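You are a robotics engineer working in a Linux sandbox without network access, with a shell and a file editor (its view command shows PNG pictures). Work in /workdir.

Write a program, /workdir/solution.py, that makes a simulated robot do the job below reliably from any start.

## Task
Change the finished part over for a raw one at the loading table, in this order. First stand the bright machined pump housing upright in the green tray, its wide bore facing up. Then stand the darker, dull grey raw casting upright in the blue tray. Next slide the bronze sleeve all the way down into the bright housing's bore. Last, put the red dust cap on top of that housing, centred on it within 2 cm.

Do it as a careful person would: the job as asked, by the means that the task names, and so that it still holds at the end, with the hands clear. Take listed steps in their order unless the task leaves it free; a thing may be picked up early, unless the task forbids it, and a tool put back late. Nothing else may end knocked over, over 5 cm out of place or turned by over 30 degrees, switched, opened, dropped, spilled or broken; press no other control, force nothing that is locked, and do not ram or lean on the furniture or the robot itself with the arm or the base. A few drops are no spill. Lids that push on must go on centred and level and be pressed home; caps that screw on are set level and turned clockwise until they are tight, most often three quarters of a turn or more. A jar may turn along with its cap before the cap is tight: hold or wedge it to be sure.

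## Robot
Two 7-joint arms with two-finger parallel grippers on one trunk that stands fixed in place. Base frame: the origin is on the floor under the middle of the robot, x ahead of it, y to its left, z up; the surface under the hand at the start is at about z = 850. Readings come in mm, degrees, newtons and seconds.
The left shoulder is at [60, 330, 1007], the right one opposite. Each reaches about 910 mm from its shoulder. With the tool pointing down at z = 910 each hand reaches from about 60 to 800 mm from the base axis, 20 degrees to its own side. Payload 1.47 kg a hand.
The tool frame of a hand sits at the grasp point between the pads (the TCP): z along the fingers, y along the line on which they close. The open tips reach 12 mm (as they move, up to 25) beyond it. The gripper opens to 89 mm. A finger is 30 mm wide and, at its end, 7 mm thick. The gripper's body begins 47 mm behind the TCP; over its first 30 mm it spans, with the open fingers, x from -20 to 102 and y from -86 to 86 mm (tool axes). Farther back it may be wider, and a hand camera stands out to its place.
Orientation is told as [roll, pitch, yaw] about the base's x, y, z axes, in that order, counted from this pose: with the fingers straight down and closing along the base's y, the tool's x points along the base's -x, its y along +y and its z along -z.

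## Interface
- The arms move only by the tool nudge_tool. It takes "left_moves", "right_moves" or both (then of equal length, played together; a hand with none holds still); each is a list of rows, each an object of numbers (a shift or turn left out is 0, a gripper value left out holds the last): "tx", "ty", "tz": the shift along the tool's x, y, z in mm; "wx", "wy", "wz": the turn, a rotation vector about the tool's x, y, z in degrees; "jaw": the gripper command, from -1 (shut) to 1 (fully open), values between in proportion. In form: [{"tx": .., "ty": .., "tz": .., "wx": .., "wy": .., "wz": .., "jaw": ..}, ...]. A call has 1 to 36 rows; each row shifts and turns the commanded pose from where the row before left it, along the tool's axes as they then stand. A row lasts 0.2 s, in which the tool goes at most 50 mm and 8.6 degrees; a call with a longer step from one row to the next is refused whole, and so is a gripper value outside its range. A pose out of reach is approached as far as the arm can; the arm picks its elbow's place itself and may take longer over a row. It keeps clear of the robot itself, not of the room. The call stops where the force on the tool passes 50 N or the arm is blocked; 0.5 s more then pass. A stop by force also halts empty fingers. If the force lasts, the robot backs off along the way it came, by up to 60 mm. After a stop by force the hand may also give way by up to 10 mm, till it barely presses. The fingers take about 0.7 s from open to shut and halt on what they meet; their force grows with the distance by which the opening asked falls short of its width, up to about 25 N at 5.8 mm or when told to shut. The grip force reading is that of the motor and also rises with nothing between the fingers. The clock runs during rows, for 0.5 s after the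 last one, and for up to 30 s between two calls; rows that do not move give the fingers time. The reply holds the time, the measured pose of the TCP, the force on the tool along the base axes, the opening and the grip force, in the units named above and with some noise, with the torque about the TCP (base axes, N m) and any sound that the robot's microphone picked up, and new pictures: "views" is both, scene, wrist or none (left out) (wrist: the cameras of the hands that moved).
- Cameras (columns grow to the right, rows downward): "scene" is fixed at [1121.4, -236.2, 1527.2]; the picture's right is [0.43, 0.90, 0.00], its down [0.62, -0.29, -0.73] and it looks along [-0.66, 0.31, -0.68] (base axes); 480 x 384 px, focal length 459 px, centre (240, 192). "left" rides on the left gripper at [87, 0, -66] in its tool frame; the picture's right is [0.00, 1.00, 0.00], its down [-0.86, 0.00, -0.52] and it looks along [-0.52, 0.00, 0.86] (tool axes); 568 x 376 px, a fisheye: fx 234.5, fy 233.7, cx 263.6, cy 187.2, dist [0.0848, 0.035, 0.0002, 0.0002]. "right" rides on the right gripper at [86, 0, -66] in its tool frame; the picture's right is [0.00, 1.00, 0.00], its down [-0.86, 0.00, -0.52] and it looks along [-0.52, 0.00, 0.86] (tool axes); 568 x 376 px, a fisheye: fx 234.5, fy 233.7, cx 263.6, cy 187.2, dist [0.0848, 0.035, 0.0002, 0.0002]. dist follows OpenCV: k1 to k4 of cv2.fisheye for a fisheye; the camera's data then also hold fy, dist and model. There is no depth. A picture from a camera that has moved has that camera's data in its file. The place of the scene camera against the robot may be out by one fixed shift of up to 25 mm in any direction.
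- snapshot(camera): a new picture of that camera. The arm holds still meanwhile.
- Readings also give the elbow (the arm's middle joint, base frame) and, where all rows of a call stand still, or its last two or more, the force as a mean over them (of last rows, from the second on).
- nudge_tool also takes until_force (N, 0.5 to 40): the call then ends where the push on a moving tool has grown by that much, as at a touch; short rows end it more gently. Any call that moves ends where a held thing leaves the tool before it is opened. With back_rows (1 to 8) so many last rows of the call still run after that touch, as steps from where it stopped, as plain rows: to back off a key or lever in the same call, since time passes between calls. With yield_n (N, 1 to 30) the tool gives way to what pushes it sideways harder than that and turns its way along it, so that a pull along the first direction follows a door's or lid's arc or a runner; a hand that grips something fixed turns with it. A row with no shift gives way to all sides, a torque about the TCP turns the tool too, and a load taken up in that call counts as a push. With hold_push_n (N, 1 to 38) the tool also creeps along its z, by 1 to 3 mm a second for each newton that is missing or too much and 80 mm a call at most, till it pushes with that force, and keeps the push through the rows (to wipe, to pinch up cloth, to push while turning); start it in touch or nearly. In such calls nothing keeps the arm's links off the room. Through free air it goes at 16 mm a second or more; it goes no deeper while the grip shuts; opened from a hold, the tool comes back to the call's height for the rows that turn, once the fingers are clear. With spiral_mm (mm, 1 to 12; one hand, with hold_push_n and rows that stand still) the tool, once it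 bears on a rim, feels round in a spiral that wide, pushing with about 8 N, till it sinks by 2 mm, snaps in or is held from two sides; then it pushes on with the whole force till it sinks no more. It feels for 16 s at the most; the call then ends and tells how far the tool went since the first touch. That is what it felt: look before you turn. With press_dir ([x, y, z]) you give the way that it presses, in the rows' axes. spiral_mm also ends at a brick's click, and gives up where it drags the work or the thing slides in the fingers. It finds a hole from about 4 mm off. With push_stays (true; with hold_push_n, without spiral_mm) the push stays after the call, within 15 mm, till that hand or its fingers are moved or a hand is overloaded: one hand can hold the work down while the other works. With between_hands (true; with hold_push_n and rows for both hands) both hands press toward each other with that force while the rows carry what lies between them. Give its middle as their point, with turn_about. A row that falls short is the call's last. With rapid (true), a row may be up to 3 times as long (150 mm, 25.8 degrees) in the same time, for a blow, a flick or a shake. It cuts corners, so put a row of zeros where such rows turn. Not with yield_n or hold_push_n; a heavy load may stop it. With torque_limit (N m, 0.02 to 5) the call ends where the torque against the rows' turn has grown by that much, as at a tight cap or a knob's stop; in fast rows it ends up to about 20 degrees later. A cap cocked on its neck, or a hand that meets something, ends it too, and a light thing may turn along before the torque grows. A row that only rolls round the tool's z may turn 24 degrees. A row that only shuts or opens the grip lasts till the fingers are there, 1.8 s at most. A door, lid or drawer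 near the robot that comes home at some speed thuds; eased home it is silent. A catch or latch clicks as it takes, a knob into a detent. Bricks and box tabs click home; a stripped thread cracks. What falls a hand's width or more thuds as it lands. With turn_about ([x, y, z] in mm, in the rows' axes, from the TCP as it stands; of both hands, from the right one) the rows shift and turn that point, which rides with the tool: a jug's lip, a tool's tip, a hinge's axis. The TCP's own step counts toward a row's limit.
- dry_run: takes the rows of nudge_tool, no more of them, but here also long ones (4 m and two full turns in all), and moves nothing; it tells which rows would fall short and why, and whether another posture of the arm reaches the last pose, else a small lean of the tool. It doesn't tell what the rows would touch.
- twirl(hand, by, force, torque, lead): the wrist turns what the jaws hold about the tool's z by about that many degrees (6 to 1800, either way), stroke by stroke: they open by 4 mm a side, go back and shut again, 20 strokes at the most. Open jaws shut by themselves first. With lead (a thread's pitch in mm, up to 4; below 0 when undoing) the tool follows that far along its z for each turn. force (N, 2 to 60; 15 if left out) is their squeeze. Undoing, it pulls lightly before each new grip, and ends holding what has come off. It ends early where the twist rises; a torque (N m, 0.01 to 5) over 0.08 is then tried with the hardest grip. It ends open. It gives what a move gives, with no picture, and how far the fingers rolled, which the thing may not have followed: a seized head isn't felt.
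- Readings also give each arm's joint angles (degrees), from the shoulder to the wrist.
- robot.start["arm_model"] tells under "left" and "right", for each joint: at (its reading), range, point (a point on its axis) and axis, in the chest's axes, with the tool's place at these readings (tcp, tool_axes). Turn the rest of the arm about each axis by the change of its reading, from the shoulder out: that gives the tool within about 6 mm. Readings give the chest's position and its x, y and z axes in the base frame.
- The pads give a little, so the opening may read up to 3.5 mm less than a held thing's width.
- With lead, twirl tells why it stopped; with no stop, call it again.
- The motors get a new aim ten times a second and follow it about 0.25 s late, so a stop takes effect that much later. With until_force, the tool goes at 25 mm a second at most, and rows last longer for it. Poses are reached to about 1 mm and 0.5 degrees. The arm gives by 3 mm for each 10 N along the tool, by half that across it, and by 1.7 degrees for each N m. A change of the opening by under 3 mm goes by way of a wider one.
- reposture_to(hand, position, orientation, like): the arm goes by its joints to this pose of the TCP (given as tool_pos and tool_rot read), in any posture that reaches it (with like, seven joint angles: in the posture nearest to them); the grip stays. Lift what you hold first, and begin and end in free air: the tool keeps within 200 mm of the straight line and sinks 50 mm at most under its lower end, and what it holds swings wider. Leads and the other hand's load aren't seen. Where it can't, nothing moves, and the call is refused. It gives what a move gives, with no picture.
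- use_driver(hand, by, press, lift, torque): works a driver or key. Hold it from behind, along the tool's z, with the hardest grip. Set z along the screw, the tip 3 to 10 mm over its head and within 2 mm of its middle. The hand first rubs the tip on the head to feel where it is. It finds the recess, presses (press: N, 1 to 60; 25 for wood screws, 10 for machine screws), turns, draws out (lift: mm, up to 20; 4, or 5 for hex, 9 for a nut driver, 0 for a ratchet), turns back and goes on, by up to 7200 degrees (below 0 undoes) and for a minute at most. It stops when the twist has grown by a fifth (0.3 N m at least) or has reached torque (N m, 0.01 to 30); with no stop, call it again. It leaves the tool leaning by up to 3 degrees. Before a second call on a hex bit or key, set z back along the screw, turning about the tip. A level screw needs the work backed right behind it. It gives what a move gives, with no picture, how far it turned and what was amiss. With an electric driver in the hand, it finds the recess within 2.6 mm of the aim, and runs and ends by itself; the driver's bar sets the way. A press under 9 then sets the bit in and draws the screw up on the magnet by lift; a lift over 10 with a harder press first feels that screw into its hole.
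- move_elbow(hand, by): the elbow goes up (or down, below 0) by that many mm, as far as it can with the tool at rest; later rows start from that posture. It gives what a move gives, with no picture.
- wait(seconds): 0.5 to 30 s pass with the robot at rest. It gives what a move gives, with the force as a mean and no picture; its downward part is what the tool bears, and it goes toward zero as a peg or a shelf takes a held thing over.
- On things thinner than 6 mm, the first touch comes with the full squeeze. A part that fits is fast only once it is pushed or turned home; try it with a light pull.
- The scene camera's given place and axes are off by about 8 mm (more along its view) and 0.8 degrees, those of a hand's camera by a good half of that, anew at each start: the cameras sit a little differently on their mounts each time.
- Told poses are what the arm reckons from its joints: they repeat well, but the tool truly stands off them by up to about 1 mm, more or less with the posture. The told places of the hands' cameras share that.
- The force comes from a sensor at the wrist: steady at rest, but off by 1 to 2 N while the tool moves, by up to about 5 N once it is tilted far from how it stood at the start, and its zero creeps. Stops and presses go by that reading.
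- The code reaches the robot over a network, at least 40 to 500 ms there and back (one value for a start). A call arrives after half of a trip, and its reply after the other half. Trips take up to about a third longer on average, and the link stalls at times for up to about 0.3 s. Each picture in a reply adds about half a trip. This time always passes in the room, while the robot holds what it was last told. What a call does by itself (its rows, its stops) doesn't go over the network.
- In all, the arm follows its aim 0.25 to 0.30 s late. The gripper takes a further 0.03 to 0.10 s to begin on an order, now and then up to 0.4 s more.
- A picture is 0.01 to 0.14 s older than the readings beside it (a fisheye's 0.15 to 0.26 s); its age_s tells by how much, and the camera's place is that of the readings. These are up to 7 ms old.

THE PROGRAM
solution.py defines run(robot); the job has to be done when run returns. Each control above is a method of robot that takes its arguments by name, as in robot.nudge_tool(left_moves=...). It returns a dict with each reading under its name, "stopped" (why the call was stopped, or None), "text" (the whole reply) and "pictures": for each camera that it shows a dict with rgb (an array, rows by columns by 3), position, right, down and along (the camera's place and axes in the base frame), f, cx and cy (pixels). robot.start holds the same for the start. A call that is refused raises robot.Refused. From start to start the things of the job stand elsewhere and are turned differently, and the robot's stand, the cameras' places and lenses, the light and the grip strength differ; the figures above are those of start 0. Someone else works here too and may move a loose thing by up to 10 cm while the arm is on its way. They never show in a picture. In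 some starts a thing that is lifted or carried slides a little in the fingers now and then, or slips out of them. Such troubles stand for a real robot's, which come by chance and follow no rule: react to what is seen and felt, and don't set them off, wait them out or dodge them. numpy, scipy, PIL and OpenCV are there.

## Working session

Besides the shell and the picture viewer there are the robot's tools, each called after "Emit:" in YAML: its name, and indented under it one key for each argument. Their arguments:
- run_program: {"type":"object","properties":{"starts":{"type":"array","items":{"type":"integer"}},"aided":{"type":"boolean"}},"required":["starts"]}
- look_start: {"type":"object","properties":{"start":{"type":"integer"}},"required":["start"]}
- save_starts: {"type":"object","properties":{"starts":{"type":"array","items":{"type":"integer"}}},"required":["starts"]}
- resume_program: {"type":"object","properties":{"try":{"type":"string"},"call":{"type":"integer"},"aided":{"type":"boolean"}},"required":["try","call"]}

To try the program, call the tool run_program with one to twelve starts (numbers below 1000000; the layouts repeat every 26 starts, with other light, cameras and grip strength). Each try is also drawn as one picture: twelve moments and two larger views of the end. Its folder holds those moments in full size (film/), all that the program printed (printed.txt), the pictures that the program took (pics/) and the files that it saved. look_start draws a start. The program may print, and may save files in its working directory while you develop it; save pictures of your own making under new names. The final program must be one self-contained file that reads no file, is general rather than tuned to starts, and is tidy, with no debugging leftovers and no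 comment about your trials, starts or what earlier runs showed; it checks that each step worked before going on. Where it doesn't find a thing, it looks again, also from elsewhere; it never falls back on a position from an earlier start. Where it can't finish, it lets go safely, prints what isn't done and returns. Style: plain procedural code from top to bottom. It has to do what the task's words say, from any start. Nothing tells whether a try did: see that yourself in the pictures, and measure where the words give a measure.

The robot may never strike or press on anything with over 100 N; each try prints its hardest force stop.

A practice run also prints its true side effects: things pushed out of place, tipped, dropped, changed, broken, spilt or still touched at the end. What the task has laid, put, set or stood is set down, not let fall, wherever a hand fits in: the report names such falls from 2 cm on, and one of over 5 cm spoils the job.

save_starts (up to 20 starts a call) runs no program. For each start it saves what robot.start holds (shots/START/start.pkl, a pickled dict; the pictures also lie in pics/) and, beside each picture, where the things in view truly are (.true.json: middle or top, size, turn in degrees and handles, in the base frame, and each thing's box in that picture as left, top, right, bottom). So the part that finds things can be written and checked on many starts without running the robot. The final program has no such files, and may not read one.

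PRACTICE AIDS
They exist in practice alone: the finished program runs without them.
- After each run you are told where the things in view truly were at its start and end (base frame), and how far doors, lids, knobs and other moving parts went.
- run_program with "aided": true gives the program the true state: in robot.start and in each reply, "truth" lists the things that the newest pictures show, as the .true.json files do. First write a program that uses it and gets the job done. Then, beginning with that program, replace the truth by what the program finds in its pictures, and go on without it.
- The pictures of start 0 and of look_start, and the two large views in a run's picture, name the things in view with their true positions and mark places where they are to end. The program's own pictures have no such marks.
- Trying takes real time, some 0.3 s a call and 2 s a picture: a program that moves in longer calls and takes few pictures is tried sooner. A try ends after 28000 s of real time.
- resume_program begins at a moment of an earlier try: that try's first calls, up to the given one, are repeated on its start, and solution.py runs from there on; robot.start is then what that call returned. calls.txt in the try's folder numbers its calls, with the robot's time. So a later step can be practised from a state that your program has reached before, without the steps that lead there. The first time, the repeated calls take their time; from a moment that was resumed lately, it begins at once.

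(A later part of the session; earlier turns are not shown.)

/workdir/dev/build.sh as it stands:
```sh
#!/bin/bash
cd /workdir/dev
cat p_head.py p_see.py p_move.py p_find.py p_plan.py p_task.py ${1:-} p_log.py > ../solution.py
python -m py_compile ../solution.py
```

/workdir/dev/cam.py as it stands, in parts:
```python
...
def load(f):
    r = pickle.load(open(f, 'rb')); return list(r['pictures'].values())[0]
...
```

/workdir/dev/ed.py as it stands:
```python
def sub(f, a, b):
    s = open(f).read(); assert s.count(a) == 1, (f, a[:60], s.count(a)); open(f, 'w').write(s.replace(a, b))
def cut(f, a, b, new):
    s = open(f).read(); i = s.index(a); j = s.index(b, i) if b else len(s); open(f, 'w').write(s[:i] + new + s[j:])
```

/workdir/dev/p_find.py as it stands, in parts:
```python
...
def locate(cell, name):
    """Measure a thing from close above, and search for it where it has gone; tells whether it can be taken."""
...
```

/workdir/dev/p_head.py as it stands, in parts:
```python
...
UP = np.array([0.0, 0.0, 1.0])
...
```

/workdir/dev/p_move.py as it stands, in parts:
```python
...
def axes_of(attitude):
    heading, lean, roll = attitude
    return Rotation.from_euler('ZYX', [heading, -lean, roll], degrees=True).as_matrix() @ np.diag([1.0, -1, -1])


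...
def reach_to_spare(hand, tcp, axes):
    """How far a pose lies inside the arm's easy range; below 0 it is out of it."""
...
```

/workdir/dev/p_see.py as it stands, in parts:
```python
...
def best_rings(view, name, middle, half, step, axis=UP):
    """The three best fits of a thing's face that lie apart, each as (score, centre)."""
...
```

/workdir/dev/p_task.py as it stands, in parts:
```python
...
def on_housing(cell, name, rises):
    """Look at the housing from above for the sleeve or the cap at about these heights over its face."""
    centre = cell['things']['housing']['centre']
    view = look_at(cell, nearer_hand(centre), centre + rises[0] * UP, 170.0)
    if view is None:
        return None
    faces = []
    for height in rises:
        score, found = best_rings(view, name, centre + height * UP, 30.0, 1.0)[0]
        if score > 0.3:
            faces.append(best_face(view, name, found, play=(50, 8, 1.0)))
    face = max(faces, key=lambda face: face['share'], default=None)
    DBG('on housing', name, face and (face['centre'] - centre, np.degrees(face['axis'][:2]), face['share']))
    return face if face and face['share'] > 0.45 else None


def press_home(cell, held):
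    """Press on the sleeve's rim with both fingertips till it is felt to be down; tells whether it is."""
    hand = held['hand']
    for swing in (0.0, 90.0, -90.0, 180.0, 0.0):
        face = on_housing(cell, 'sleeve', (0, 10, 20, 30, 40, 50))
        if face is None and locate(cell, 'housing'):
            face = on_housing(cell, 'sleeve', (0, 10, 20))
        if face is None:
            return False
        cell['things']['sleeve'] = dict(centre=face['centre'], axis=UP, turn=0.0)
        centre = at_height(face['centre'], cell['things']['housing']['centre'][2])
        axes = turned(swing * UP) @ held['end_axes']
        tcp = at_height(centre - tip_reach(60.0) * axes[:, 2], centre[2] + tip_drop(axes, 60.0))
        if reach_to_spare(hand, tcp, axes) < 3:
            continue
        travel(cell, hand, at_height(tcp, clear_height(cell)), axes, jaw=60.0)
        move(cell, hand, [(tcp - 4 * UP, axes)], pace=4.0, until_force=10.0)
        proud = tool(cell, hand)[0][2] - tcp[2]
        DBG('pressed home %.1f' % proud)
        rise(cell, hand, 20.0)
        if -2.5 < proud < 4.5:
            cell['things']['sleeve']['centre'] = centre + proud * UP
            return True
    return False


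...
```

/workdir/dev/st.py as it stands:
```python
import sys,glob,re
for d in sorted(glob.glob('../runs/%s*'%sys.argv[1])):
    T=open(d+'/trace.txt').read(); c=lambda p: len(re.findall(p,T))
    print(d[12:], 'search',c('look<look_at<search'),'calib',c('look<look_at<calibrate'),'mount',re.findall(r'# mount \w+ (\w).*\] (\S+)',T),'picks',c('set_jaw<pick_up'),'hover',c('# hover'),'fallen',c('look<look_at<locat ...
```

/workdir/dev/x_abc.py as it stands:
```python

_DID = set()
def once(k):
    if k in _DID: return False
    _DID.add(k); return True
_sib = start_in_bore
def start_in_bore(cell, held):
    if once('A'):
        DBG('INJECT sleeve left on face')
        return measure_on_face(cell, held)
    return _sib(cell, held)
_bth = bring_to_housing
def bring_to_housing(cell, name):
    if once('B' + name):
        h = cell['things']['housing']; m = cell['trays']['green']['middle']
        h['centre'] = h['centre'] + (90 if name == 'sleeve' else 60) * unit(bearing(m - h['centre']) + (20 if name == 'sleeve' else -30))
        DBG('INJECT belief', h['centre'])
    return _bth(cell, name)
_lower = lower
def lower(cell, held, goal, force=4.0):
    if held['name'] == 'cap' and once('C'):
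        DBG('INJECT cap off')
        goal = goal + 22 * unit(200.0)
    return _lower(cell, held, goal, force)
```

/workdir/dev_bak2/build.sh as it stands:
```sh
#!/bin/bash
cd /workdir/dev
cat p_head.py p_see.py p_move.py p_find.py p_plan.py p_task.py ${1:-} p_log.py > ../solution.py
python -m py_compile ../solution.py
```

```bash
cd /workdir/dev; cat > e6.py <<'E'
from ed import *
sub('p_task.py', '''        score, found = best_rings(view, name, centre + height * UP, 30.0, 1.0)[0]
''', '''        score, found = best_rings(view, name, centre + height * UP, 120.0, 1.5)[0]
''')
sub('p_task.py', '''        if face is None and locate(cell, 'housing'):
            face = on_housing(cell, 'sleeve', (0, 10, 20))
''', '')
sub('p_task.py', '''            cell['things']['sleeve']['centre'] = centre + proud * UP
''', '''            cell['things']['housing']['centre'] = centre
            cell['things']['sleeve']['centre'] = centre + proud * UP
''')
E
python e6.py; sed -n '/^def on_housing/,/^# ---/p' p_task.py; ./build.sh x_abc.py
```

```text
def on_housing(cell, name, rises):
    """Look at the housing from above for the sleeve or the cap at about these heights over its face."""
    centre = cell['things']['housing']['centre']
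    view = look_at(cell, nearer_hand(centre), centre + rises[0] * UP, 170.0)
    if view is None:
        return None
    faces = []
    for height in rises:
        score, found = best_rings(view, name, centre + height * UP, 120.0, 1.5)[0]
        if score > 0.3:
            faces.append(best_face(view, name, found, play=(50, 8, 1.0)))
    face = max(faces, key=lambda face: face['share'], default=None)
    DBG('on housing', name, face and (face['centre'] - centre, np.degrees(face['axis'][:2]), face['share']))
    return face if face and face['share'] > 0.45 else None


def press_home(cell, held):
    """Press on the sleeve's rim with both fingertips till it is felt to be down; tells whether it is."""
    hand = held['hand']
    for swing in (0.0, 90.0, -90.0, 180.0, 0.0):
        face = on_housing(cell, 'sleeve', (0, 10, 20, 30, 40, 50))
        if face is None:
            return False
        cell['things']['sleeve'] = dict(centre=face['centre'], axis=UP, turn=0.0)
        centre = at_height(face['centre'], cell['things']['housing']['centre'][2])
        axes = turned(swing * UP) @ held['end_axes']
        tcp = at_height(centre - tip_reach(60.0) * axes[:, 2], centre[2] + tip_drop(axes, 60.0))
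        if reach_to_spare(hand, tcp, axes) < 3:
            continue
        travel(cell, hand, at_height(tcp, clear_height(cell)), axes, jaw=60.0)
        move(cell, hand, [(tcp - 4 * UP, axes)], pace=4.0, until_force=10.0)
        proud = tool(cell, hand)[0][2] - tcp[2]
        DBG('pressed home %.1f' % proud)
        rise(cell, hand, 20.0)
        if -2.5 < proud < 4.5:
            cell['things']['housing']['centre'] = centre
            cell['things']['sleeve']['centre'] = centre + proud * UP
            return True
    return False


# ---------------------------------------------------------------- the job
```

Emit:
run_program:
  starts: [9,16,17,13]
  aided: true

```text
start 9: the program ran to its end; ended at 562 s after 229 calls; force stops 0; side effects: none; picture: runs/029_start9/film.png
truly, at the start (base frame, mm): machined pump housing middle [544.0, -158.0, 898.0], turned -90.0 degrees; green parts tray top [630.0, 138.0, 854.0], turned -90.0 degrees; raw casting middle [557.0, 207.0, 898.0], turned -90.0 degrees; blue parts tray top [587.0, -197.0, 854.0], turned -90.0 degrees; bronze sleeve middle [376.0, -176.0, 877.0], turned 43.0 degrees; dust cap middle [397.0, 117.0, 866.0], turned -53.0 degrees; parts tray middle [587.0, -197.0, 867.0], turned -90.0 degrees; sponge middle [430.0, 400.0, 866.0]; parts tray middle [630.0, 138.0, 867.0], turned -90.0 degrees
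truly, at the end (base frame, mm): machined pump housing middle [672.0, 86.0, 898.0], turned -122.0 degrees; green parts tray top [630.0, 138.0, 854.0], turned -90.0 degrees; raw casting middle [537.0, -146.0, 898.0], turned -46.0 degrees; blue parts tray top [587.0, -197.0, 854.0], turned -90.0 degrees; bronze sleeve middle [675.0, 85.0, 917.0], turned 43.0 degrees; No 1 housing's bore top [675.0, 85.0, 888.0], turned -128.0 degrees; dust cap middle [675.0, 85.0, 960.0], turned -37.0 degrees; chip brush middle [450.0, 550.0, 859.0], turned -90.0 degrees; sponge middle [430.0, 400.0, 866.0]; pin gauge middle [665.0, -598.0, 893.0], turned -90.0 degrees; hex key middle [650.0, -472.0, 852.0], turned -78.0 degrees; right table drawer middle [482.0, -460.0, 726.0], slid to 0.0 (shut 0.0, open 320.0)
truly, parts that move: right table drawer slides from 0 (shut) to 320 (open) mm: 0 at the start, 0 to 0 on the way, 0 at the end; left table drawer slides from 0 (shut) to 320 (open) mm: 0 at the start, 0 to 0 on the way, 0 at the end
Done.

start 16: the program ran to its end; ended at 592 s after 245 calls; force stops 0; side effects: none; picture: runs/029_start16/film.png
truly, at the start (base frame, mm): machined pump housing middle [705.0, -136.0, 898.0], turned -90.0 degrees; green parts tray top [791.0, 160.0, 854.0], turned -90.0 degrees; raw casting middle [718.0, 229.0, 898.0], turned -90.0 degrees; blue parts tray top [748.0, -175.0, 854.0], turned -90.0 degrees; bronze sleeve middle [472.0, 45.0, 877.0], turned -50.0 degrees; No 1 housing's bore top [708.0, -135.0, 888.0], turned -96.0 degrees; dust cap middle [522.0, 274.0, 866.0], turned -121.0 degrees; tool holder middle [380.0, -855.0, 937.0], turned -90.0 degrees; tool holder middle [520.0, -855.0, 945.0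], turned -90.0 degrees; tool holder rack middle [485.0, -855.0, 881.0], turned 0.0 degrees; tool holder middle [590.0, -855.0, 949.0], turned -90.0 degrees; sponge middle [430.0, 450.0, 866.0]
truly, at the end (base frame, mm): machined pump housing middle [727.0, 89.0, 898.0], turned 0.0 degrees; green parts tray top [791.0, 160.0, 854.0], turned -90.0 degrees; raw casting middle [700.0, -227.0, 898.0], turned -167.0 degrees; blue parts tray top [748.0, -175.0, 854.0], turned -90.0 degrees; bronze sleeve middle [726.0, 91.0, 917.0], turned -51.0 degrees; No 1 housing's bore top [726.0, 91.0, 888.0], turned -6.0 degrees; dust cap middle [726.0, 92.0, 960.0], turned 164.0 degrees; chip brush middle [450.0, 600.0, 859.0], turned -90.0 degrees; sponge middle [430.0, 450.0, 866.0]; tool holder middle [380.0, -855.0, 937.0], turned -90.0 degrees; tool holder rack middle [485.0, -855.0, 881.0], turned 0.0 degrees
truly, parts that move: left table drawer slides from 0 (shut) to 320 (open) mm: 0 at the start, 0 to 0 on the way, 0 at the end
Done.

start 17: the program ran to its end; ended at 605 s after 237 calls; force stops 0; side effects: none; picture: runs/029_start17/film.png
truly, at the start (base frame, mm): machined pump housing middle [594.0, 12.0, 898.0], turned -90.0 degrees; green parts tray top [680.0, 308.0, 854.0], turned -90.0 degrees; raw casting middle [607.0, 377.0, 898.0], turned -90.0 degrees; blue parts tray top [637.0, -27.0, 854.0], turned -90.0 degrees; bronze sleeve middle [430.0, 74.0, 877.0], turned 90.0 degrees; dust cap middle [430.0, 271.0, 866.0], turned -104.0 degrees; sponge middle [480.0, 450.0, 866.0]; parts tray middle [637.0, -27.0, 867.0], turned -90.0 degrees
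truly, at the end (base frame, mm): machined pump housing middle [695.0, 255.0, 898.0], turned -61.0 degrees; raw casting middle [605.0, 28.0, 898.0], turned -92.0 degrees; blue parts tray top [637.0, -27.0, 854.0], turned -90.0 degrees; bronze sleeve middle [697.0, 257.0, 917.0], turned 90.0 degrees; No 1 housing's bore top [697.0, 257.0, 888.0], turned -67.0 degrees; dust cap middle [697.0, 258.0, 960.0], turned 175.0 degrees; sponge middle [480.0, 450.0, 866.0]; chip brush middle [500.0, 600.0, 859.0], turned -90.0 degrees; tool holder rack middle [535.0, -855.0, 881.0], turned 0.0 degrees
truly, parts that move: left table drawer slides from 0 (shut) to 320 (open) mm: 0 at the start, 0 to 0 on the way, 0 at the end
Done.

start 13: the program ran to its end; ended at 370 s after 150 calls; force stops 1, the hardest at 152 N; side effects: raw tray was pushed out of place; done tray was pushed out of place; picture: runs/029_start13/film.png
truly, at the start (base frame, mm): machined pump housing middle [594.0, -282.0, 898.0], turned -90.0 degrees; green parts tray top [680.0, 14.0, 854.0], turned -90.0 degrees; raw casting middle [607.0, 83.0, 898.0], turned -90.0 degrees; bronze sleeve middle [414.0, -192.0, 877.0], turned 17.0 degrees; No 1 housing's bore top [597.0, -281.0, 888.0], turned -96.0 degrees; dust cap middle [451.0, 80.0, 866.0], turned -23.0 degrees; parts tray middle [680.0, 14.0, 867.0], turned -90.0 degrees; parts tray middle [637.0, -321.0, 867.0], turned -90.0 degrees; sponge middle [480.0, 350.0, 866.0]; left table drawer middle [532.0, 140.0, 726.0], slid to 0.0 (shut 0.0, open 320.0)
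truly, at the end (base frame, mm): machined pump housing middle [533.0, -184.0, 898.0], turned -100.0 degrees; green parts tray top [607.0, -96.0, 854.0], turned -94.0 degrees; raw casting middle [585.0, -428.0, 898.0], turned -94.0 degrees; blue parts tray top [620.0, -398.0, 854.0], turned -94.0 degrees; bronze sleeve middle [534.0, -179.0, 966.0], turned 46.0 degrees; No 1 housing's bore top [536.0, -183.0, 888.0], turned -106.0 degrees; dust cap middle [433.0, 78.0, 866.0], turned -34.0 degrees; parts tray middle [607.0, -96.0, 867.0], turned -94.0 degrees; parts tray middle [620.0, -398.0, 867.0], turned -94.0 degrees; left table drawer middle [532.0, 140.0, 726.0], slid to 0.0 (shut 0.0, open 320.0)
truly, parts that move: left table drawer slides from 0 (shut) to 320 (open) mm: 0 at the start, 0 to 0 on the way, 0 at the end; right table drawer slides from 0 (shut) to 320 (open) mm: 0 at the start, 0 to 0 on the way, 0 at the end
right arm: stopped in row 8 (left hand): the force on the tool passed its limit at 152 N (the readings are from after the stop) (hand on the other arm); the commanded pose is now the measured one
left arm: stopped in row 1 (left hand): the arm was blocked (hand on the other arm); the commanded pose is now the measured one
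The sleeve lies on its side.
Not done: the sleeve in the bore; the cap on the housing; the last check that the casting is still in its tray
```

```bash
cd /workdir/dev; python st.py 029 | tr -d "'"
```

```text
start13 search 1 calib 10 mount [(s, 0.28), (c, 0.19)] picks 3 hover 3 fallen 6 face 1 slid 13 low [1.4, 0.9] press [54.5, 53.8, 74.7] cap [] its side.|Not done: the sleeve in the bore; the cap on the housing; the last check that the casting is still in its tray
start16 search 3 calib 10 mount [(s, 0.28), (c, 0.22)] picks 8 hover 8 fallen 8 face 2 slid 17 low [0.6, 0.1, 0.8, 0.4] press [52.5, 52.3, 0.4] cap [-0.7, -0.1] Done.
start17 search 2 calib 10 mount [(s, 0.37), (c, 0.20)] picks 7 hover 8 fallen 8 face 2 slid 15 low [1.3, -0.4] press [53.8, 53.8, 53.6, 53.4, 1.4] cap [-0.1, 0.5] Done.
start9 search 1 calib 10 mount [(s, 0.29), (c, 0.17)] picks 7 hover 7 fallen 12 face 2 slid 17 low [0.1, 0.8] press [54.5, 54.4, 52.7, 54.6, 73.3, 2.2] cap [1.2, 1.1] Done.
```

```bash
cd /workdir/dev; python - <<'E'
import re
L=open('../runs/029_start13/trace.txt').read().split('\n')
k=[i for i,l in enumerate(L) if '# on housing' in l][0]
for l in L[k-4:k+42]:
    l=re.sub(r' M\[[^]]*\]','',l); l=re.sub(' +',' ',l); print(l[:215])
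E
```

```text
99 t251 rise<let_go<slide_down<fit_sleeve l [ 620. -58.7 1037.8] [-20. 7.9 0. ] F[0.8, 0.4, -0.1] op88.4/0 el1186 J[ 20 44 34 48 -26 85 25] 
100 t255 park<travel<look_at<on_housing<pre l [ 294.5 564.2 1121.3] [44.8 0.1 -0.1] F[0.6, -0.1, 0.3] op88.4/0 el1291 J[-34 -28 -8 118 -4 90 4] 
101 t259 travel<look_at<on_housing<press_ho r [ 580.3 -77. 1037.8] [25.8 25. 0.1] F[0.0, 0.7, -0.8] op88.4/0 el1298 J[ 22 2 4 112 0 41 0] 
102 t260 look<look_at<on_housing<press_home r [ 580.1 -77.5 1037.8] [25.7 25. 0.1] F[0.1, 0.5, -1.0] op88.4/0 el1298 J[ 22 2 4 112 0 41 0] 
 # on housing sleeve (array([ 3.3, -1.7, 53.5]), array([ 0.7, -0.4]), 0.7444444444444445)
103 t267 park<travel<press_home<fit_sleeve r [ 294.5 -564.5 1120.4] [-44.9 -0. 0. ] F[0.3, 0.4, -0.8] op88.4/0 el1281 J[ -7 -32 -26 117 -14 92 15] 
104 t271 travel<press_home<fit_sleeve l [ 623.2 -57.7 1037.3] [-19.6 7.8 0.1] F[0.3, 0.3, -0.2] op59.7/0 el1182 J[ 21 45 33 46 -26 86 24] 
105 t274 press_home<fit_sleeve l [ 622.4 -58.2 1019.2] [-20. 8.3 0.1] F[0.4, 0.3, 1.4] op59.7/0 el1191 J[ 18 43 33 54 -26 81 25] stopped in row 9 (left hand): the force on the tool changed by as much as was asked; t
 # pressed home 54.5
106 t274 rise<press_home<fit_sleeve l [ 622.6 -57.5 1037.3] [-20. 8. -0.1] F[0.9, 0.3, -1.0] op59.7/0 el1186 J[ 20 44 33 48 -26 85 24] 
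107 t279 park<travel<look_at<on_housing<pre l [ 292. 562.1 1121.4] [45.1 0.2 -0.1] F[0.6, -0.3, -0.1] op59.7/0 el1289 J[-32 -28 -9 118 -4 90 5] 
108 t283 travel<look_at<on_housing<press_ho r [ 580.3 -77.2 1037.9] [25.8 25.1 0.1] F[-0.1, 0.5, -0.9] op88.4/0 el1298 J[ 22 2 4 113 0 41 0] 
109 t284 look<look_at<on_housing<press_home r [ 580.2 -77.7 1038.1] [25.7 25.2 0.1] F[-0.2, 0.5, -1.1] op88.4/0 el1298 J[ 22 2 4 113 0 41 0] 
 # on housing sleeve (array([ 3.2, -2. , 53.8]), array([ 0.7, -0.5]), 0.7555555555555555)
110 t287 travel<look_at<on_housing<press_ho r [ 580.2 -77.7 1038. ] [25.7 25.2 0.1] F[-0.2, 0.4, -1.2] op88.4/0 el1298 J[ 22 2 4 113 0 41 0] 
111 t288 look<look_at<on_housing<press_home r [ 580.2 -77.7 1038. ] [25.7 25.2 0.1] F[-0.1, 0.3, -1.2] op88.4/0 el1298 J[ 22 2 4 113 0 41 0] 
 # on housing sleeve (array([ 3.1, -2. , 53.7]), array([ 0.7, -0.4]), 0.7666666666666667)
112 t294 park<travel<press_home<fit_sleeve r [ 295.6 -564.4 1123.9] [-44.8 -0.1 -0.5] F[-0.3, 0.4, -0.6] op88.4/0 el1282 J[ -7 -31 -26 116 -14 92 15] 
113 t300 travel<press_home<fit_sleeve l [ 617.7 -44.3 1039.7] [-106.8 7.9 -0.1] F[0.5, 0.3, 0.1] op59.7/0 el1145 J[ 25 53 23 28 -11 98 -70] left hand out of reach, approached as far as the arm can: row 22 (row 22: t
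114 t302 press_home<fit_sleeve l [ 621. -49.1 1018.5] [-107.9 7.8 0.8] F[-0.6, 0.3, 2.0] op59.7/0 el1165 J[ 22 48 24 41 -11 90 -70] stopped in row 10 (left hand): the force on the tool changed by as much as was aske
 # pressed home 53.8
115 t303 rise<press_home<fit_sleeve l [ 618.6 -48.1 1035.8] [-108. 7.9 0.1] F[0.2, -0.2, 0.3] op59.7/0 el1131 J[ 27 56 20 23 -10 100 -72] 
116 t304 park<travel<look_at<on_housing<pre l [ 608.5 -26.5 1042.8] [-102.4 7.4 0.1] F[0.4, 0.1, 0.5] op59.7/0 el1073 J[ 32 68 24 -4 -18 113 -69] left hand out of reach, approached as far as the arm can: row 2 (row 
117 t308 travel<look_at<on_housing<press_ho r [ 581.7 -83.2 1040.5] [24.2 25.8 1.2] F[-4.4, -10.3, 2.8] op88.4/0 el1299 J[ 21 1 4 113 1 40 0] 
118 t309 look<look_at<on_housing<press_home r [ 581.9 -83.3 1040.5] [24.3 25.8 1.2] F[-5.5, -10.5, 2.9] op88.4/0 el1299 J[ 21 1 4 113 1 40 0] 
 # on housing sleeve (array([ 3.3, -1.8, 53.4]), array([ 0.7, -0.1]), 0.7333333333333333)
119 t312 park<travel<look_at<on_housing<pre l [ 611.8 -20.1 1041.1] [-101.1 7.9 0.1] F[4.8, 9.7, -4.3] op59.2/0 el1068 J[ 32 69 25 -6 -18 113 -69] left hand out of reach, approached as far as the arm can: row 1 (row
120 t313 travel<look_at<on_housing<press_ho r [ 581.5 -82.5 1034.9] [24.5 25. 1.2] F[-4.7, -14.8, 1.7] op88.4/0 el1298 J[ 21 2 4 113 1 40 0] 
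121 t314 look<look_at<on_housing<press_home r [ 581.2 -82.7 1035.2] [24.5 25. 1.2] F[-4.2, -14.8, 1.0] op88.4/0 el1299 J[ 21 2 4 113 1 40 0] 
 # on housing sleeve (array([ 3. , -1.6, 53.7]), array([0.6, 0. ]), 0.7277777777777777)
122 t320 park<travel<press_home<fit_sleeve r [ 305.1 -559.2 1137.9] [-43. 1.6 -1.3] F[-0.2, 0.4, -0.4] op88.4/0 el1283 J[ -5 -31 -25 114 -14 93 15] 
123 t322 travel<press_home<fit_sleeve l [ 612.1 -32.1 1043.2] [-87.1 7.4 -0.7] F[0.0, 0.0, 0.2] op59.7/0 el1073 J[ 32 68 24 -3 -18 112 -54] left hand out of reach, approached as far as the arm can: row 4 (row 4: joi
124 t323 press_home<fit_sleeve l [ 614. -33.5 1039.4] [-84.1 7.4 -0.7] F[0.2, -0.1, 0.1] op59.7/0 el1069 J[ 33 69 24 -4 -18 111 -51] left hand out of reach, approached as far as the arm can: row 2 (row 2: joint 4 at
 # pressed home 74.7
125 t324 rise<press_home<fit_sleeve l [ 614. -33.7 1060.4] [-84.1 7.4 -0.6] F[0.2, 0.1, 0.3] op59.7/0 el1098 J[ 30 63 24 4 -17 109 -49] 
126 t325 park<travel<look_at<locate<fit_sle l [ 607.9 -21.3 1062.1] [-81.1 7.1 -1. ] F[0.5, -0.2, 0.1] op59.7/0 el1082 J[ 32 66 23 -4 -17 113 -48] left hand out of reach, approached as far as the arm can: row 2 (row
127 t329 travel<look_at<locate<fit_sleeve r [ 587.4 -86.9 1074.1] [24.7 26.2 0.8] F[-4.0, -12.1, 5.2] op88.1/0 el1300 J[ 21 0 3 108 1 45 -1] 
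128 t330 look<look_at<locate<fit_sleeve r [ 587. -87.2 1074. ] [24.7 26.3 0.9] F[-3.0, -11.9, 5.2] op88.1/0 el1300 J[ 21 0 3 109 1 45 -1] 
129 t331 park<travel<look_at<locate_fallen< l [ 610.5 -14.5 1058.3] [-81. 7.1 -1.4] F[3.0, 10.7, -6.9] op58.8/0 el1078 J[ 31 67 23 -5 -17 114 -49] left hand out of reach, approached as far as the arm can: row 1 (row
130 t335 travel<look_at<locate_fallen<locat r [ 572.7 -119.7 1019.6] [38.3 12.6 8.9] F[-18.1, -30.0, -12.3] op89.2/2 el1290 J[ 16 8 1 102 14 62 -28] stopped in row 8 (left hand): the force on the tool passed its lim
131 t336 travel<look_at<locate_fallen<locat r [ 571.1 -140.9 1021.2] [37. 12. 9.7] F[-13.3, -17.7, 5.6] op86.0/0 el1291 J[ 14 7 0 102 15 64 -29] stopped in row 1 (left hand): the arm was blocked (hand on the other a
132 t337 look<look_at<locate_fallen<locate< r [ 568.8 -151.3 1022. ] [38.3 12.5 10.1] F[-21.3, -22.0, 5.1] op86.4/0 el1292 J[ 14 6 0 103 16 64 -32] stopped in row 1 (left hand): the arm was blocked (hand on the othe
 TRUE machined pump housing ([542.0, -176.0, 898.0], -100.0, 0)
 TRUE green parts tray ([615.0, -88.0, 854.0], -93.0, None)
 TRUE raw casting ([587.0, -420.0, 898.0], -94.0, 0)
 TRUE blue parts tray ([623.0, -389.0, 854.0], -93.0, None)
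```

```bash
cd /workdir/dev; cat > j4.py <<'E'
exec(open('tv.py').read())
rows=[]; short=[]
for f in sorted(glob.glob('../runs/02*/trace.txt')):
    for l in open(f):
        m=re.match(r'\d+ t\d+ (\S+) ([lr]) \[(.*?)\] \[(.*?)\].* J\[(.*?)\](.*)',l)
        if not m: continue
        h='left' if m[2]=='l' else 'right'; p=np.array(m[3].split(),float); a=np.array(m[4].split(),float); J=np.array(m[5].split(),float)
        rows.append((reach_to_spare(h,p,axes_of(a)),J[3],f[8:-10],m[1],J))
        if 'out of reach' in m[6] or 'short' in m[6] or 'blocked' in m[6]: short.append((f[8:-10],m[1],p,a,J,m[6][-170:].strip()))
A=np.array([r[:2] for r in rows])
for lo in range(-20,50,5):
    k=(A[:,0]>=lo)&(A[:,0]<lo+5)&(A[:,1]<100)
    if k.any(): print(lo,k.sum(),np.percentile(A[k,1],[0,50,100]))
J=np.array([r[4] for r in rows if r[2]!='029_start13']); print(J.min(0),J.max(0))
import collections
print(collections.Counter((s[0],s[1]) for s in short if s[0]!='029_start13'))
for s in [s for s in short if s[0]!='029_start13'][:8]: print(*s)
print([s[5] for s in short if s[0]=='029_start13'][:2])
st=pickle.load(open('../shots/0/start.pkl','rb')); print([j['range'] for j in st['arm_model']['left']['joints']] if 'joints' in st['arm_model']['left'] else st['arm_model']['left'])
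E
python j4.py
```

```text
-10 32 [17.  23.5 28. ]
-5 3 [17. 32. 38.]
0 44 [ 4. 43. 44.]
5 157 [-3. 45. 48.]
10 80 [-6. 50. 52.]
15 57 [-6. 54. 56.]
20 119 [54. 57. 59.]
25 227 [55. 60. 61.]
30 290 [60. 62. 64.]
35 214 [62. 65. 67.]
40 306 [65. 67. 91.]
45 335 [65. 70. 71.]
[-154.  -85. -158.   17.  -84.  -15. -149.] [176.  95. 155. 167.  64. 133. 159.]
Counter({('029_start16', 'travel<look_at<locate_fallen<locat'): 2, ('029_start9', 'travel<press_home<fit_sleeve'): 2, ('022_start1', 'travel<look_at<drop_on_the_way'): 1, ('022_start12', 'travel<look_at<drop_on_the_way'): 1, ('022_start6', 'travel<look_at<drop_on_the_way'): 1, ('029_start16', 'travel<pick_up<bring_to_housing<br'): 1, ('029_start9', 'travel<look_at<on_housing<press_ho'): 1, ('029_start9', 'press_home<fit_sleeve'): 1, ('029_start9', 'rise<press_home<fit_sleeve'): 1})
022_start1 travel<look_at<drop_on_the_way [ 560.2  -31.2 1019.1] [ 53.7 -20.6  -0.5] [ 36.  54.  -7.  25.  -3. 120. -24.] right hand out of reach, approached as far as the arm can: row 16 (row 16: the arm is stretched; short by 3.0 mm and 8.0 degrees)
022_start12 travel<look_at<drop_on_the_way [ 599.    65.9 1020.4] [ 15.7 -20.    0. ] [ 17.  57.  20.  22.  -2. 117.  44.] left hand out of reach, approached as far as the arm can: row 13 (row 13: the arm is stretched; short by 1.0 mm and 3.0 degrees)
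022_start6 travel<look_at<drop_on_the_way [ 627.   -50.8 1018.9] [ 91.9 -20.2  -0.1] [ 38.  56. -18.  25.  -4. 109. -66.] right hand out of reach, approached as far as the arm can: row 10 (row 10: the arm is stretched; short by 2.0 mm and 4.0 degrees)
029_start16 travel<look_at<locate_fallen<locat [ 687.8  132.9 1061.9] [47.   3.5 -0.2] [ 18.  56.   2.  17.  -5. 106.  65.] left hand out of reach, approached as far as the arm can: row 13 (row 13: the arm is stretched; short by 2.0 mm and 3.0 degrees)
029_start16 travel<look_at<locate_fallen<locat [ 673.9   98.3 1062. ] [-102.     6.2    0.3] [ 23.  52. -21.  25.  23. 104. -86.] left hand out of reach, approached as far as the arm can: row 11 (row 11: the arm is stretched; short by 2.0 mm and 3.0 degrees)
029_start16 travel<pick_up<bring_to_housing<br [ 666.8   74.1 1038.3] [-93.9  -3.    0.3] [ 28.  55. -18.  23.  12. 104. -74.] left hand out of reach, approached as far as the arm can: row 12 (row 12: the arm is stretched; short by 3.0 mm and 3.0 degrees)
029_start9 travel<press_home<fit_sleeve [ 665.4   87.  1036.4] [-129.3    6.6   -0.1] [  24.   53.  -19.   27.   21.  104. -112.] left hand out of reach, approached as far as the arm can: row 18 (row 18: the arm is stretched; short by 4.0 mm and 7.0 degrees)
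029_start9 travel<look_at<on_housing<press_ho [ 669.8   85.3 1033.1] [-145.1    3.9    0.8] [  22.   56.   -9.   21.   12.  105. -125.] left hand out of reach, approached as far as the arm can: row 1 (row 1: the arm is stretched; short by 5.0 mm and 1.0 degrees)
['left hand out of reach, approached as far as the arm can: row 22 (row 22: the arm is stretched; short by 5.0 mm and 1.0 degrees)', 'left hand out of reach, approached as far as the arm can: row 2 (row 2: joint 4 at its end (1 is at the shoulder); short by 6.0 mm and 1.0 degrees)']
{'at': [62.33, -27.26, -23.01, 110.44, -10.35, 94.95, -139.32], 'range': [[-175.0, 175.0], [-116.0, 118.0], [-175.0, 175.0], [-3.0, 181.0], [-175.0, 175.0], [-95.0, 178.0], [-175.0, 175.0]], 'point': [[60.0, 330.0, 0.0], [60.0, 330.0, 0.0], [-2.3, 448.8, 260.5], [35.8, 420.3, 282.6], [298.5, 212.3, 387.5], [298.5, 212.3, 387.5], [355.9, 162.8, 290.4]], 'axis': [[0.0, 0.0, -1.0], [0.8857, 0.4643, 0.0], [0.2127, -0.4056, -0.889], [0.6538, 0.7352, -0.179], [-0.7547, 0.6506, -0.0846], [0.6529, 0.7574, 0.0], [0.0012, -0.0011, 1.0]], 'slides': [False, False, False, False, False, False, False], 'tcp': [355.8, 162.9, 140.6], 'tool_axes': [[-1.0, 0.0014, 0.0012], [0.0014, 1.0, 0.0011], [-0.0012, 0.0011, -1.0]]}
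```

```bash
cd /workdir/dev; wc -l p_*.py; cat p_head.py p_move.py
```

```text
   19 p_collect.py
   57 p_fall.py
  177 p_find.py
   79 p_head.py
   34 p_log.py
  165 p_move.py
  196 p_plan.py
  381 p_see.py
  407 p_task.py
 1515 total
"""Change the finished pump housing over for a raw casting, then fit its sleeve and dust cap.

Lengths are in mm, angles in degrees, forces in N, all in the base frame unless said otherwise.
A hand's attitude is (heading, lean, roll): the heading is where the tool's x axis (the camera's
side) points, the lean tips the fingers toward that side, and the roll is about that axis.
"""
import cv2
import numpy as np
from scipy.optimize import least_squares
from scipy.spatial.transform import Rotation

STEPS = ('the housing in the green tray', 'the casting in the blue tray', 'the sleeve in the bore',
         'the cap on the housing', 'the last check that the casting is still in its tray')

TABLE = 850.0
TRAY_FLOOR = TABLE + 4
TRAY_RIM = TABLE + 35
TRAY_HALF = np.array([142.5, 150.0])
TRAY_WALL = 8.0

# rim: height of the round face that is looked for; circles: radii of its edges;
# spread: radius that holds the whole thing, bosses included.
THINGS = {
    'housing': dict(rim=88.0, height=88.0, circles=(37.1, 47.5), spread=65.0, jaw=50.0, width=14.0),
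    'casting': dict(rim=88.0, height=88.0, circles=(33.9, 47.4), spread=65.0, jaw=50.0, width=17.0),
    'sleeve': dict(rim=54.0, height=54.0, circles=(32.7, 37.0), spread=37.0, jaw=89.0, width=74.0),
    'cap': dict(rim=13.7, height=32.0, circles=(44.0,), spread=44.0, jaw=50.0, width=6.0),
}
TWIN = {'housing': 'casting', 'casting': 'housing'}
LUGS = np.array([35.0, 120.0, 208.0, 240.0, 305.0])
# Bearings round a housing or casting at which no boss is in the outer finger's way, with a
# cost for the narrow gaps.
WALLS = ((51.0, 0.0), (321.0, 0.0), (132.0, 15.0), (232.0, 20.0))
WORK_MIDDLE = np.array([560.0, 0.0])
WORK_HALF = 520.0

LOOKOUTS = (((520, -130), 0), ((520, 130), 0), ((430, -300), 60), ((430, 300), -60),
            ((700, -100), 0), ((700, 200), 0), ((380, -20), -90), ((380, 20), 90))
CARRY_GAP = 22.0
ENTRY_TILT = 10.0
ATTEMPTS = 7

SHOULDER = {'left': np.array([60.0, 330.0, 1007.0]), 'right': np.array([60.0, -330.0, 1007.0])}
OTHER = {'left': 'right', 'right': 'left'}
CAMERA = np.array([86.3, 0.0, -65.7])
SIGHT = np.array([-0.45, 0.0, 0.893])
UP = np.array([0.0, 0.0, 1.0])


def wrap(angle):
    return (angle + 180.0) % 360.0 - 180.0


def unit(angle):
    angle = np.radians(angle)
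    return np.stack([np.cos(angle), np.sin(angle), np.zeros_like(angle)], -1)


def bearing(vector):
    return np.degrees(np.arctan2(vector[1], vector[0]))


def flat(vector):
    return float(np.hypot(vector[0], vector[1]))


def at_height(point, z):
    return np.array([point[0], point[1], z], float)


def turned(rotation_vector):
    return Rotation.from_rotvec(rotation_vector, degrees=True).as_matrix()


def upright_frame(axis):
    """The smallest turn that brings the vertical onto this axis."""
    across = np.cross(UP, axis)
    sine = np.linalg.norm(across)
    return turned(across / max(sine, 1e-9) * np.degrees(np.arctan2(sine, axis[2])))


# ---------------------------------------------------------------- arms

def axes_of(attitude):
    heading, lean, roll = attitude
    return Rotation.from_euler('ZYX', [heading, -lean, roll], degrees=True).as_matrix() @ np.diag([1.0, -1, -1])


def attitude_of(axes):
    heading, pitch, roll = Rotation.from_matrix(axes @ np.diag([1.0, -1, -1])).as_euler('ZYX', degrees=True)
    return np.array([heading, -pitch, roll])


def reading(cell, hand, name):
    return np.array(cell['reply'][hand + '_' + name], float)


def pose_in(reply, hand):
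    turn = Rotation.from_euler('xyz', reply[hand + '_tool_rot'], degrees=True).as_matrix()
    return np.array(reply[hand + '_tool_pos'], float), turn @ np.diag([-1.0, 1, -1])


def tool(cell, hand):
    """The TCP and the tool's axes as last read."""
    return pose_in(cell['reply'], hand)


def outward(hand, point):
    """Bearing of a point from a shoulder: the heading at which the wrist is in mid travel."""
    return bearing(point - SHOULDER[hand])


def heading_for(hand, tcp, axes):
    """The heading counted so that a turn between two poses keeps the wrist off its stops."""
    return outward(hand, tcp) + wrap(bearing(axes[:, 0]) - outward(hand, tcp))


def reach_to_spare(hand, tcp, axes):
    """How far a pose lies inside the arm's easy range; below 0 it is out of it."""
    along = axes[:, 2]
    flange = tcp - 247.0 * along - SHOULDER[hand]
    offset = flange - (flange @ along) * along
    stretch = np.linalg.norm(flange - 76.0 * offset / np.linalg.norm(offset))
    twist = abs(wrap(bearing(axes[:, 0]) - bearing(flange)))
    return min(643.0 - stretch, stretch - 200.0, 4 * (150.0 - twist))


def nudge(cell, hand, rows, **options):
    """Play rows of any number; gives why they were stopped, or None."""
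    for first in range(0, len(rows), 36):
        cell['reply'] = cell['robot'].nudge_tool(**{hand + '_moves': rows[first:first + 36]}, **options)
        if cell['reply']['stopped']:
            return cell['reply']['stopped']
    return None


def row_of(axes, shift=np.zeros(3), turn=np.zeros(3)):
    """The row that makes a shift and a turn, both given in the base frame, for a tool with these axes."""
    return dict(zip(('tx', 'ty', 'tz', 'wx', 'wy', 'wz'), map(float, [*(axes.T @ shift), *(axes.T @ turn)])))


def move(cell, hand, poses, pace=40.0, jaw=None, **options):
    """Go through (tcp, axes) poses at pace mm a row, with a soft start and end."""
    knots = []
    for tcp, axes in [tool(cell, hand)] + list(poses):
        knots.append([*tcp, heading_for(hand, tcp, axes), *attitude_of(axes)[1:]])
    knots = np.array(knots)
    legs = np.diff(knots, axis=0)
    durations = np.maximum(np.linalg.norm(legs[:, :3], axis=1) / pace, np.abs(legs[:, 3:]).sum(1) / 8.0)
    times = np.append(0.0, np.cumsum(durations + 1e-6))
    speeds = np.ones(int(np.ceil(times[-1])))
    if len(speeds) > 2 and 'until_force' not in options:
        speeds = np.concatenate([[0.3, 0.7], speeds[2:], [0.7, 0.3]])
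    ticks = np.append(0.0, np.cumsum(speeds)) * times[-1] / speeds.sum()
    track = np.array([np.interp(ticks, times, column) for column in knots.T]).T
    rows = []
    for here, there in zip(track, track[1:]):
        axes = axes_of(here[3:])
        turn = Rotation.from_matrix(axes_of(there[3:]) @ axes.T).as_rotvec(degrees=True)
        rows.append(row_of(axes, (there - here)[:3], turn))
    if jaw is not None:
        rows[0]['jaw'] = jaw_for(jaw)
    return nudge(cell, hand, rows, **options)


def jaw_for(opening):
    return float(np.clip(opening / 44.5 - 1.0, -1.0, 1.0))


def set_jaw(cell, hand, opening):
    """Open or shut the fingers; gives the opening at which they came to rest."""
    nudge(cell, hand, [{'jaw': jaw_for(opening)}, {'tz': 0.0}])
    return float(reading(cell, hand, 'opening'))


def tip_drop(axes, opening):
    """How far the lowest corner of the fingertips is below the TCP."""
    return -tip_reach(opening) * axes[2, 2] + 15 * abs(axes[2, 0]) + (opening / 2 + 7) * abs(axes[2, 1])


def top_of(name, thing):
    return thing['centre'][2] - THINGS[name]['rim'] + THINGS[name]['height'] + 48 * flat(thing['axis'])


def clear_height(cell):
    """Height of the TCP at which the fingers pass over everything on the table."""
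    return 42.0 + max([TRAY_FLOOR + THINGS['housing']['height']]
                      + [top_of(name, thing) for name, thing in cell['things'].items()])


def travel(cell, hand, tcp, axes, jaw=None):
    """Take an empty hand to a pose by way of a height that clears everything on the table."""
    park(cell, OTHER[hand])
    go_over(cell, hand, tcp, axes, jaw)


def go_over(cell, hand, tcp, axes, jaw=None):
    now, now_axes = tool(cell, hand)
    clear = clear_height(cell)
    poses = [(at_height(now, max(now[2], clear)), now_axes), (at_height(tcp, max(tcp[2], clear)), axes), (tcp, axes)]
    stopped = move(cell, hand, poses, jaw=jaw)
    if stopped:
        print('%s arm: %s' % (hand, stopped))
        move(cell, hand, [(tool(cell, hand)[0] + 30 * UP, tool(cell, hand)[1])])


def park(cell, hand):
    """Put a hand beside its shoulder, off the table and out of the other's way."""
    side = np.sign(SHOULDER[hand][1])
    tcp = at_height(SHOULDER[hand] + 330 * unit(45.0 * side), TABLE + 270)
    if np.linalg.norm(tool(cell, hand)[0] - tcp) > 40:
        go_over(cell, hand, tcp, axes_of([45.0 * side, 0, 0]))


def view_in(cell, reply, hand):
    """A hand camera's picture in a reply, with all that is needed to measure in it."""
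    picture = reply['pictures'][hand]
    tcp, axes = pose_in(reply, hand)
    image = white_balanced(picture['rgb'])
    view = dict(hand=hand, image=image, smooth=cv2.GaussianBlur(image, (0, 0), 0.7),
                dist=list(picture['dist']), centre=np.array([picture['cx'], picture['cy']]),
                focal=np.array([picture['f'], picture['fy']]),
                told=(tcp + axes @ CAMERA, np.array([picture[k] for k in ('right', 'down', 'along')]).T))
    view = mounted(view, cell['mount'].get(hand, np.zeros(6)))
    view['free'] = free_pixels(view, tcp, axes, reply[hand + '_opening'])
    return view


def look(cell, hand):
    nudge(cell, hand, [{'tz': 0.0}], views='wrist')
    return view_in(cell, cell['reply'], hand)


def look_at(cell, hand, target, distance, swing=0.0, leans=(25, 15, 33, 0, 42), aside=0.0):
    """A view of the target from about that distance, or None where the arm cannot get there."""
    for lean in leans:
        axes = axes_of([outward(hand, target) + swing, lean, 0])
        tcp = target - axes @ (CAMERA + distance * SIGHT + [0, aside, 0])
        sight = axes @ SIGHT
        tcp += sight * max(clear_height(cell) - tcp[2], 0.0) / sight[2]
        if reach_to_spare(hand, tcp, axes) > 5:
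            travel(cell, hand, tcp, axes, jaw=89.0)
            return look(cell, hand)
    return None
```

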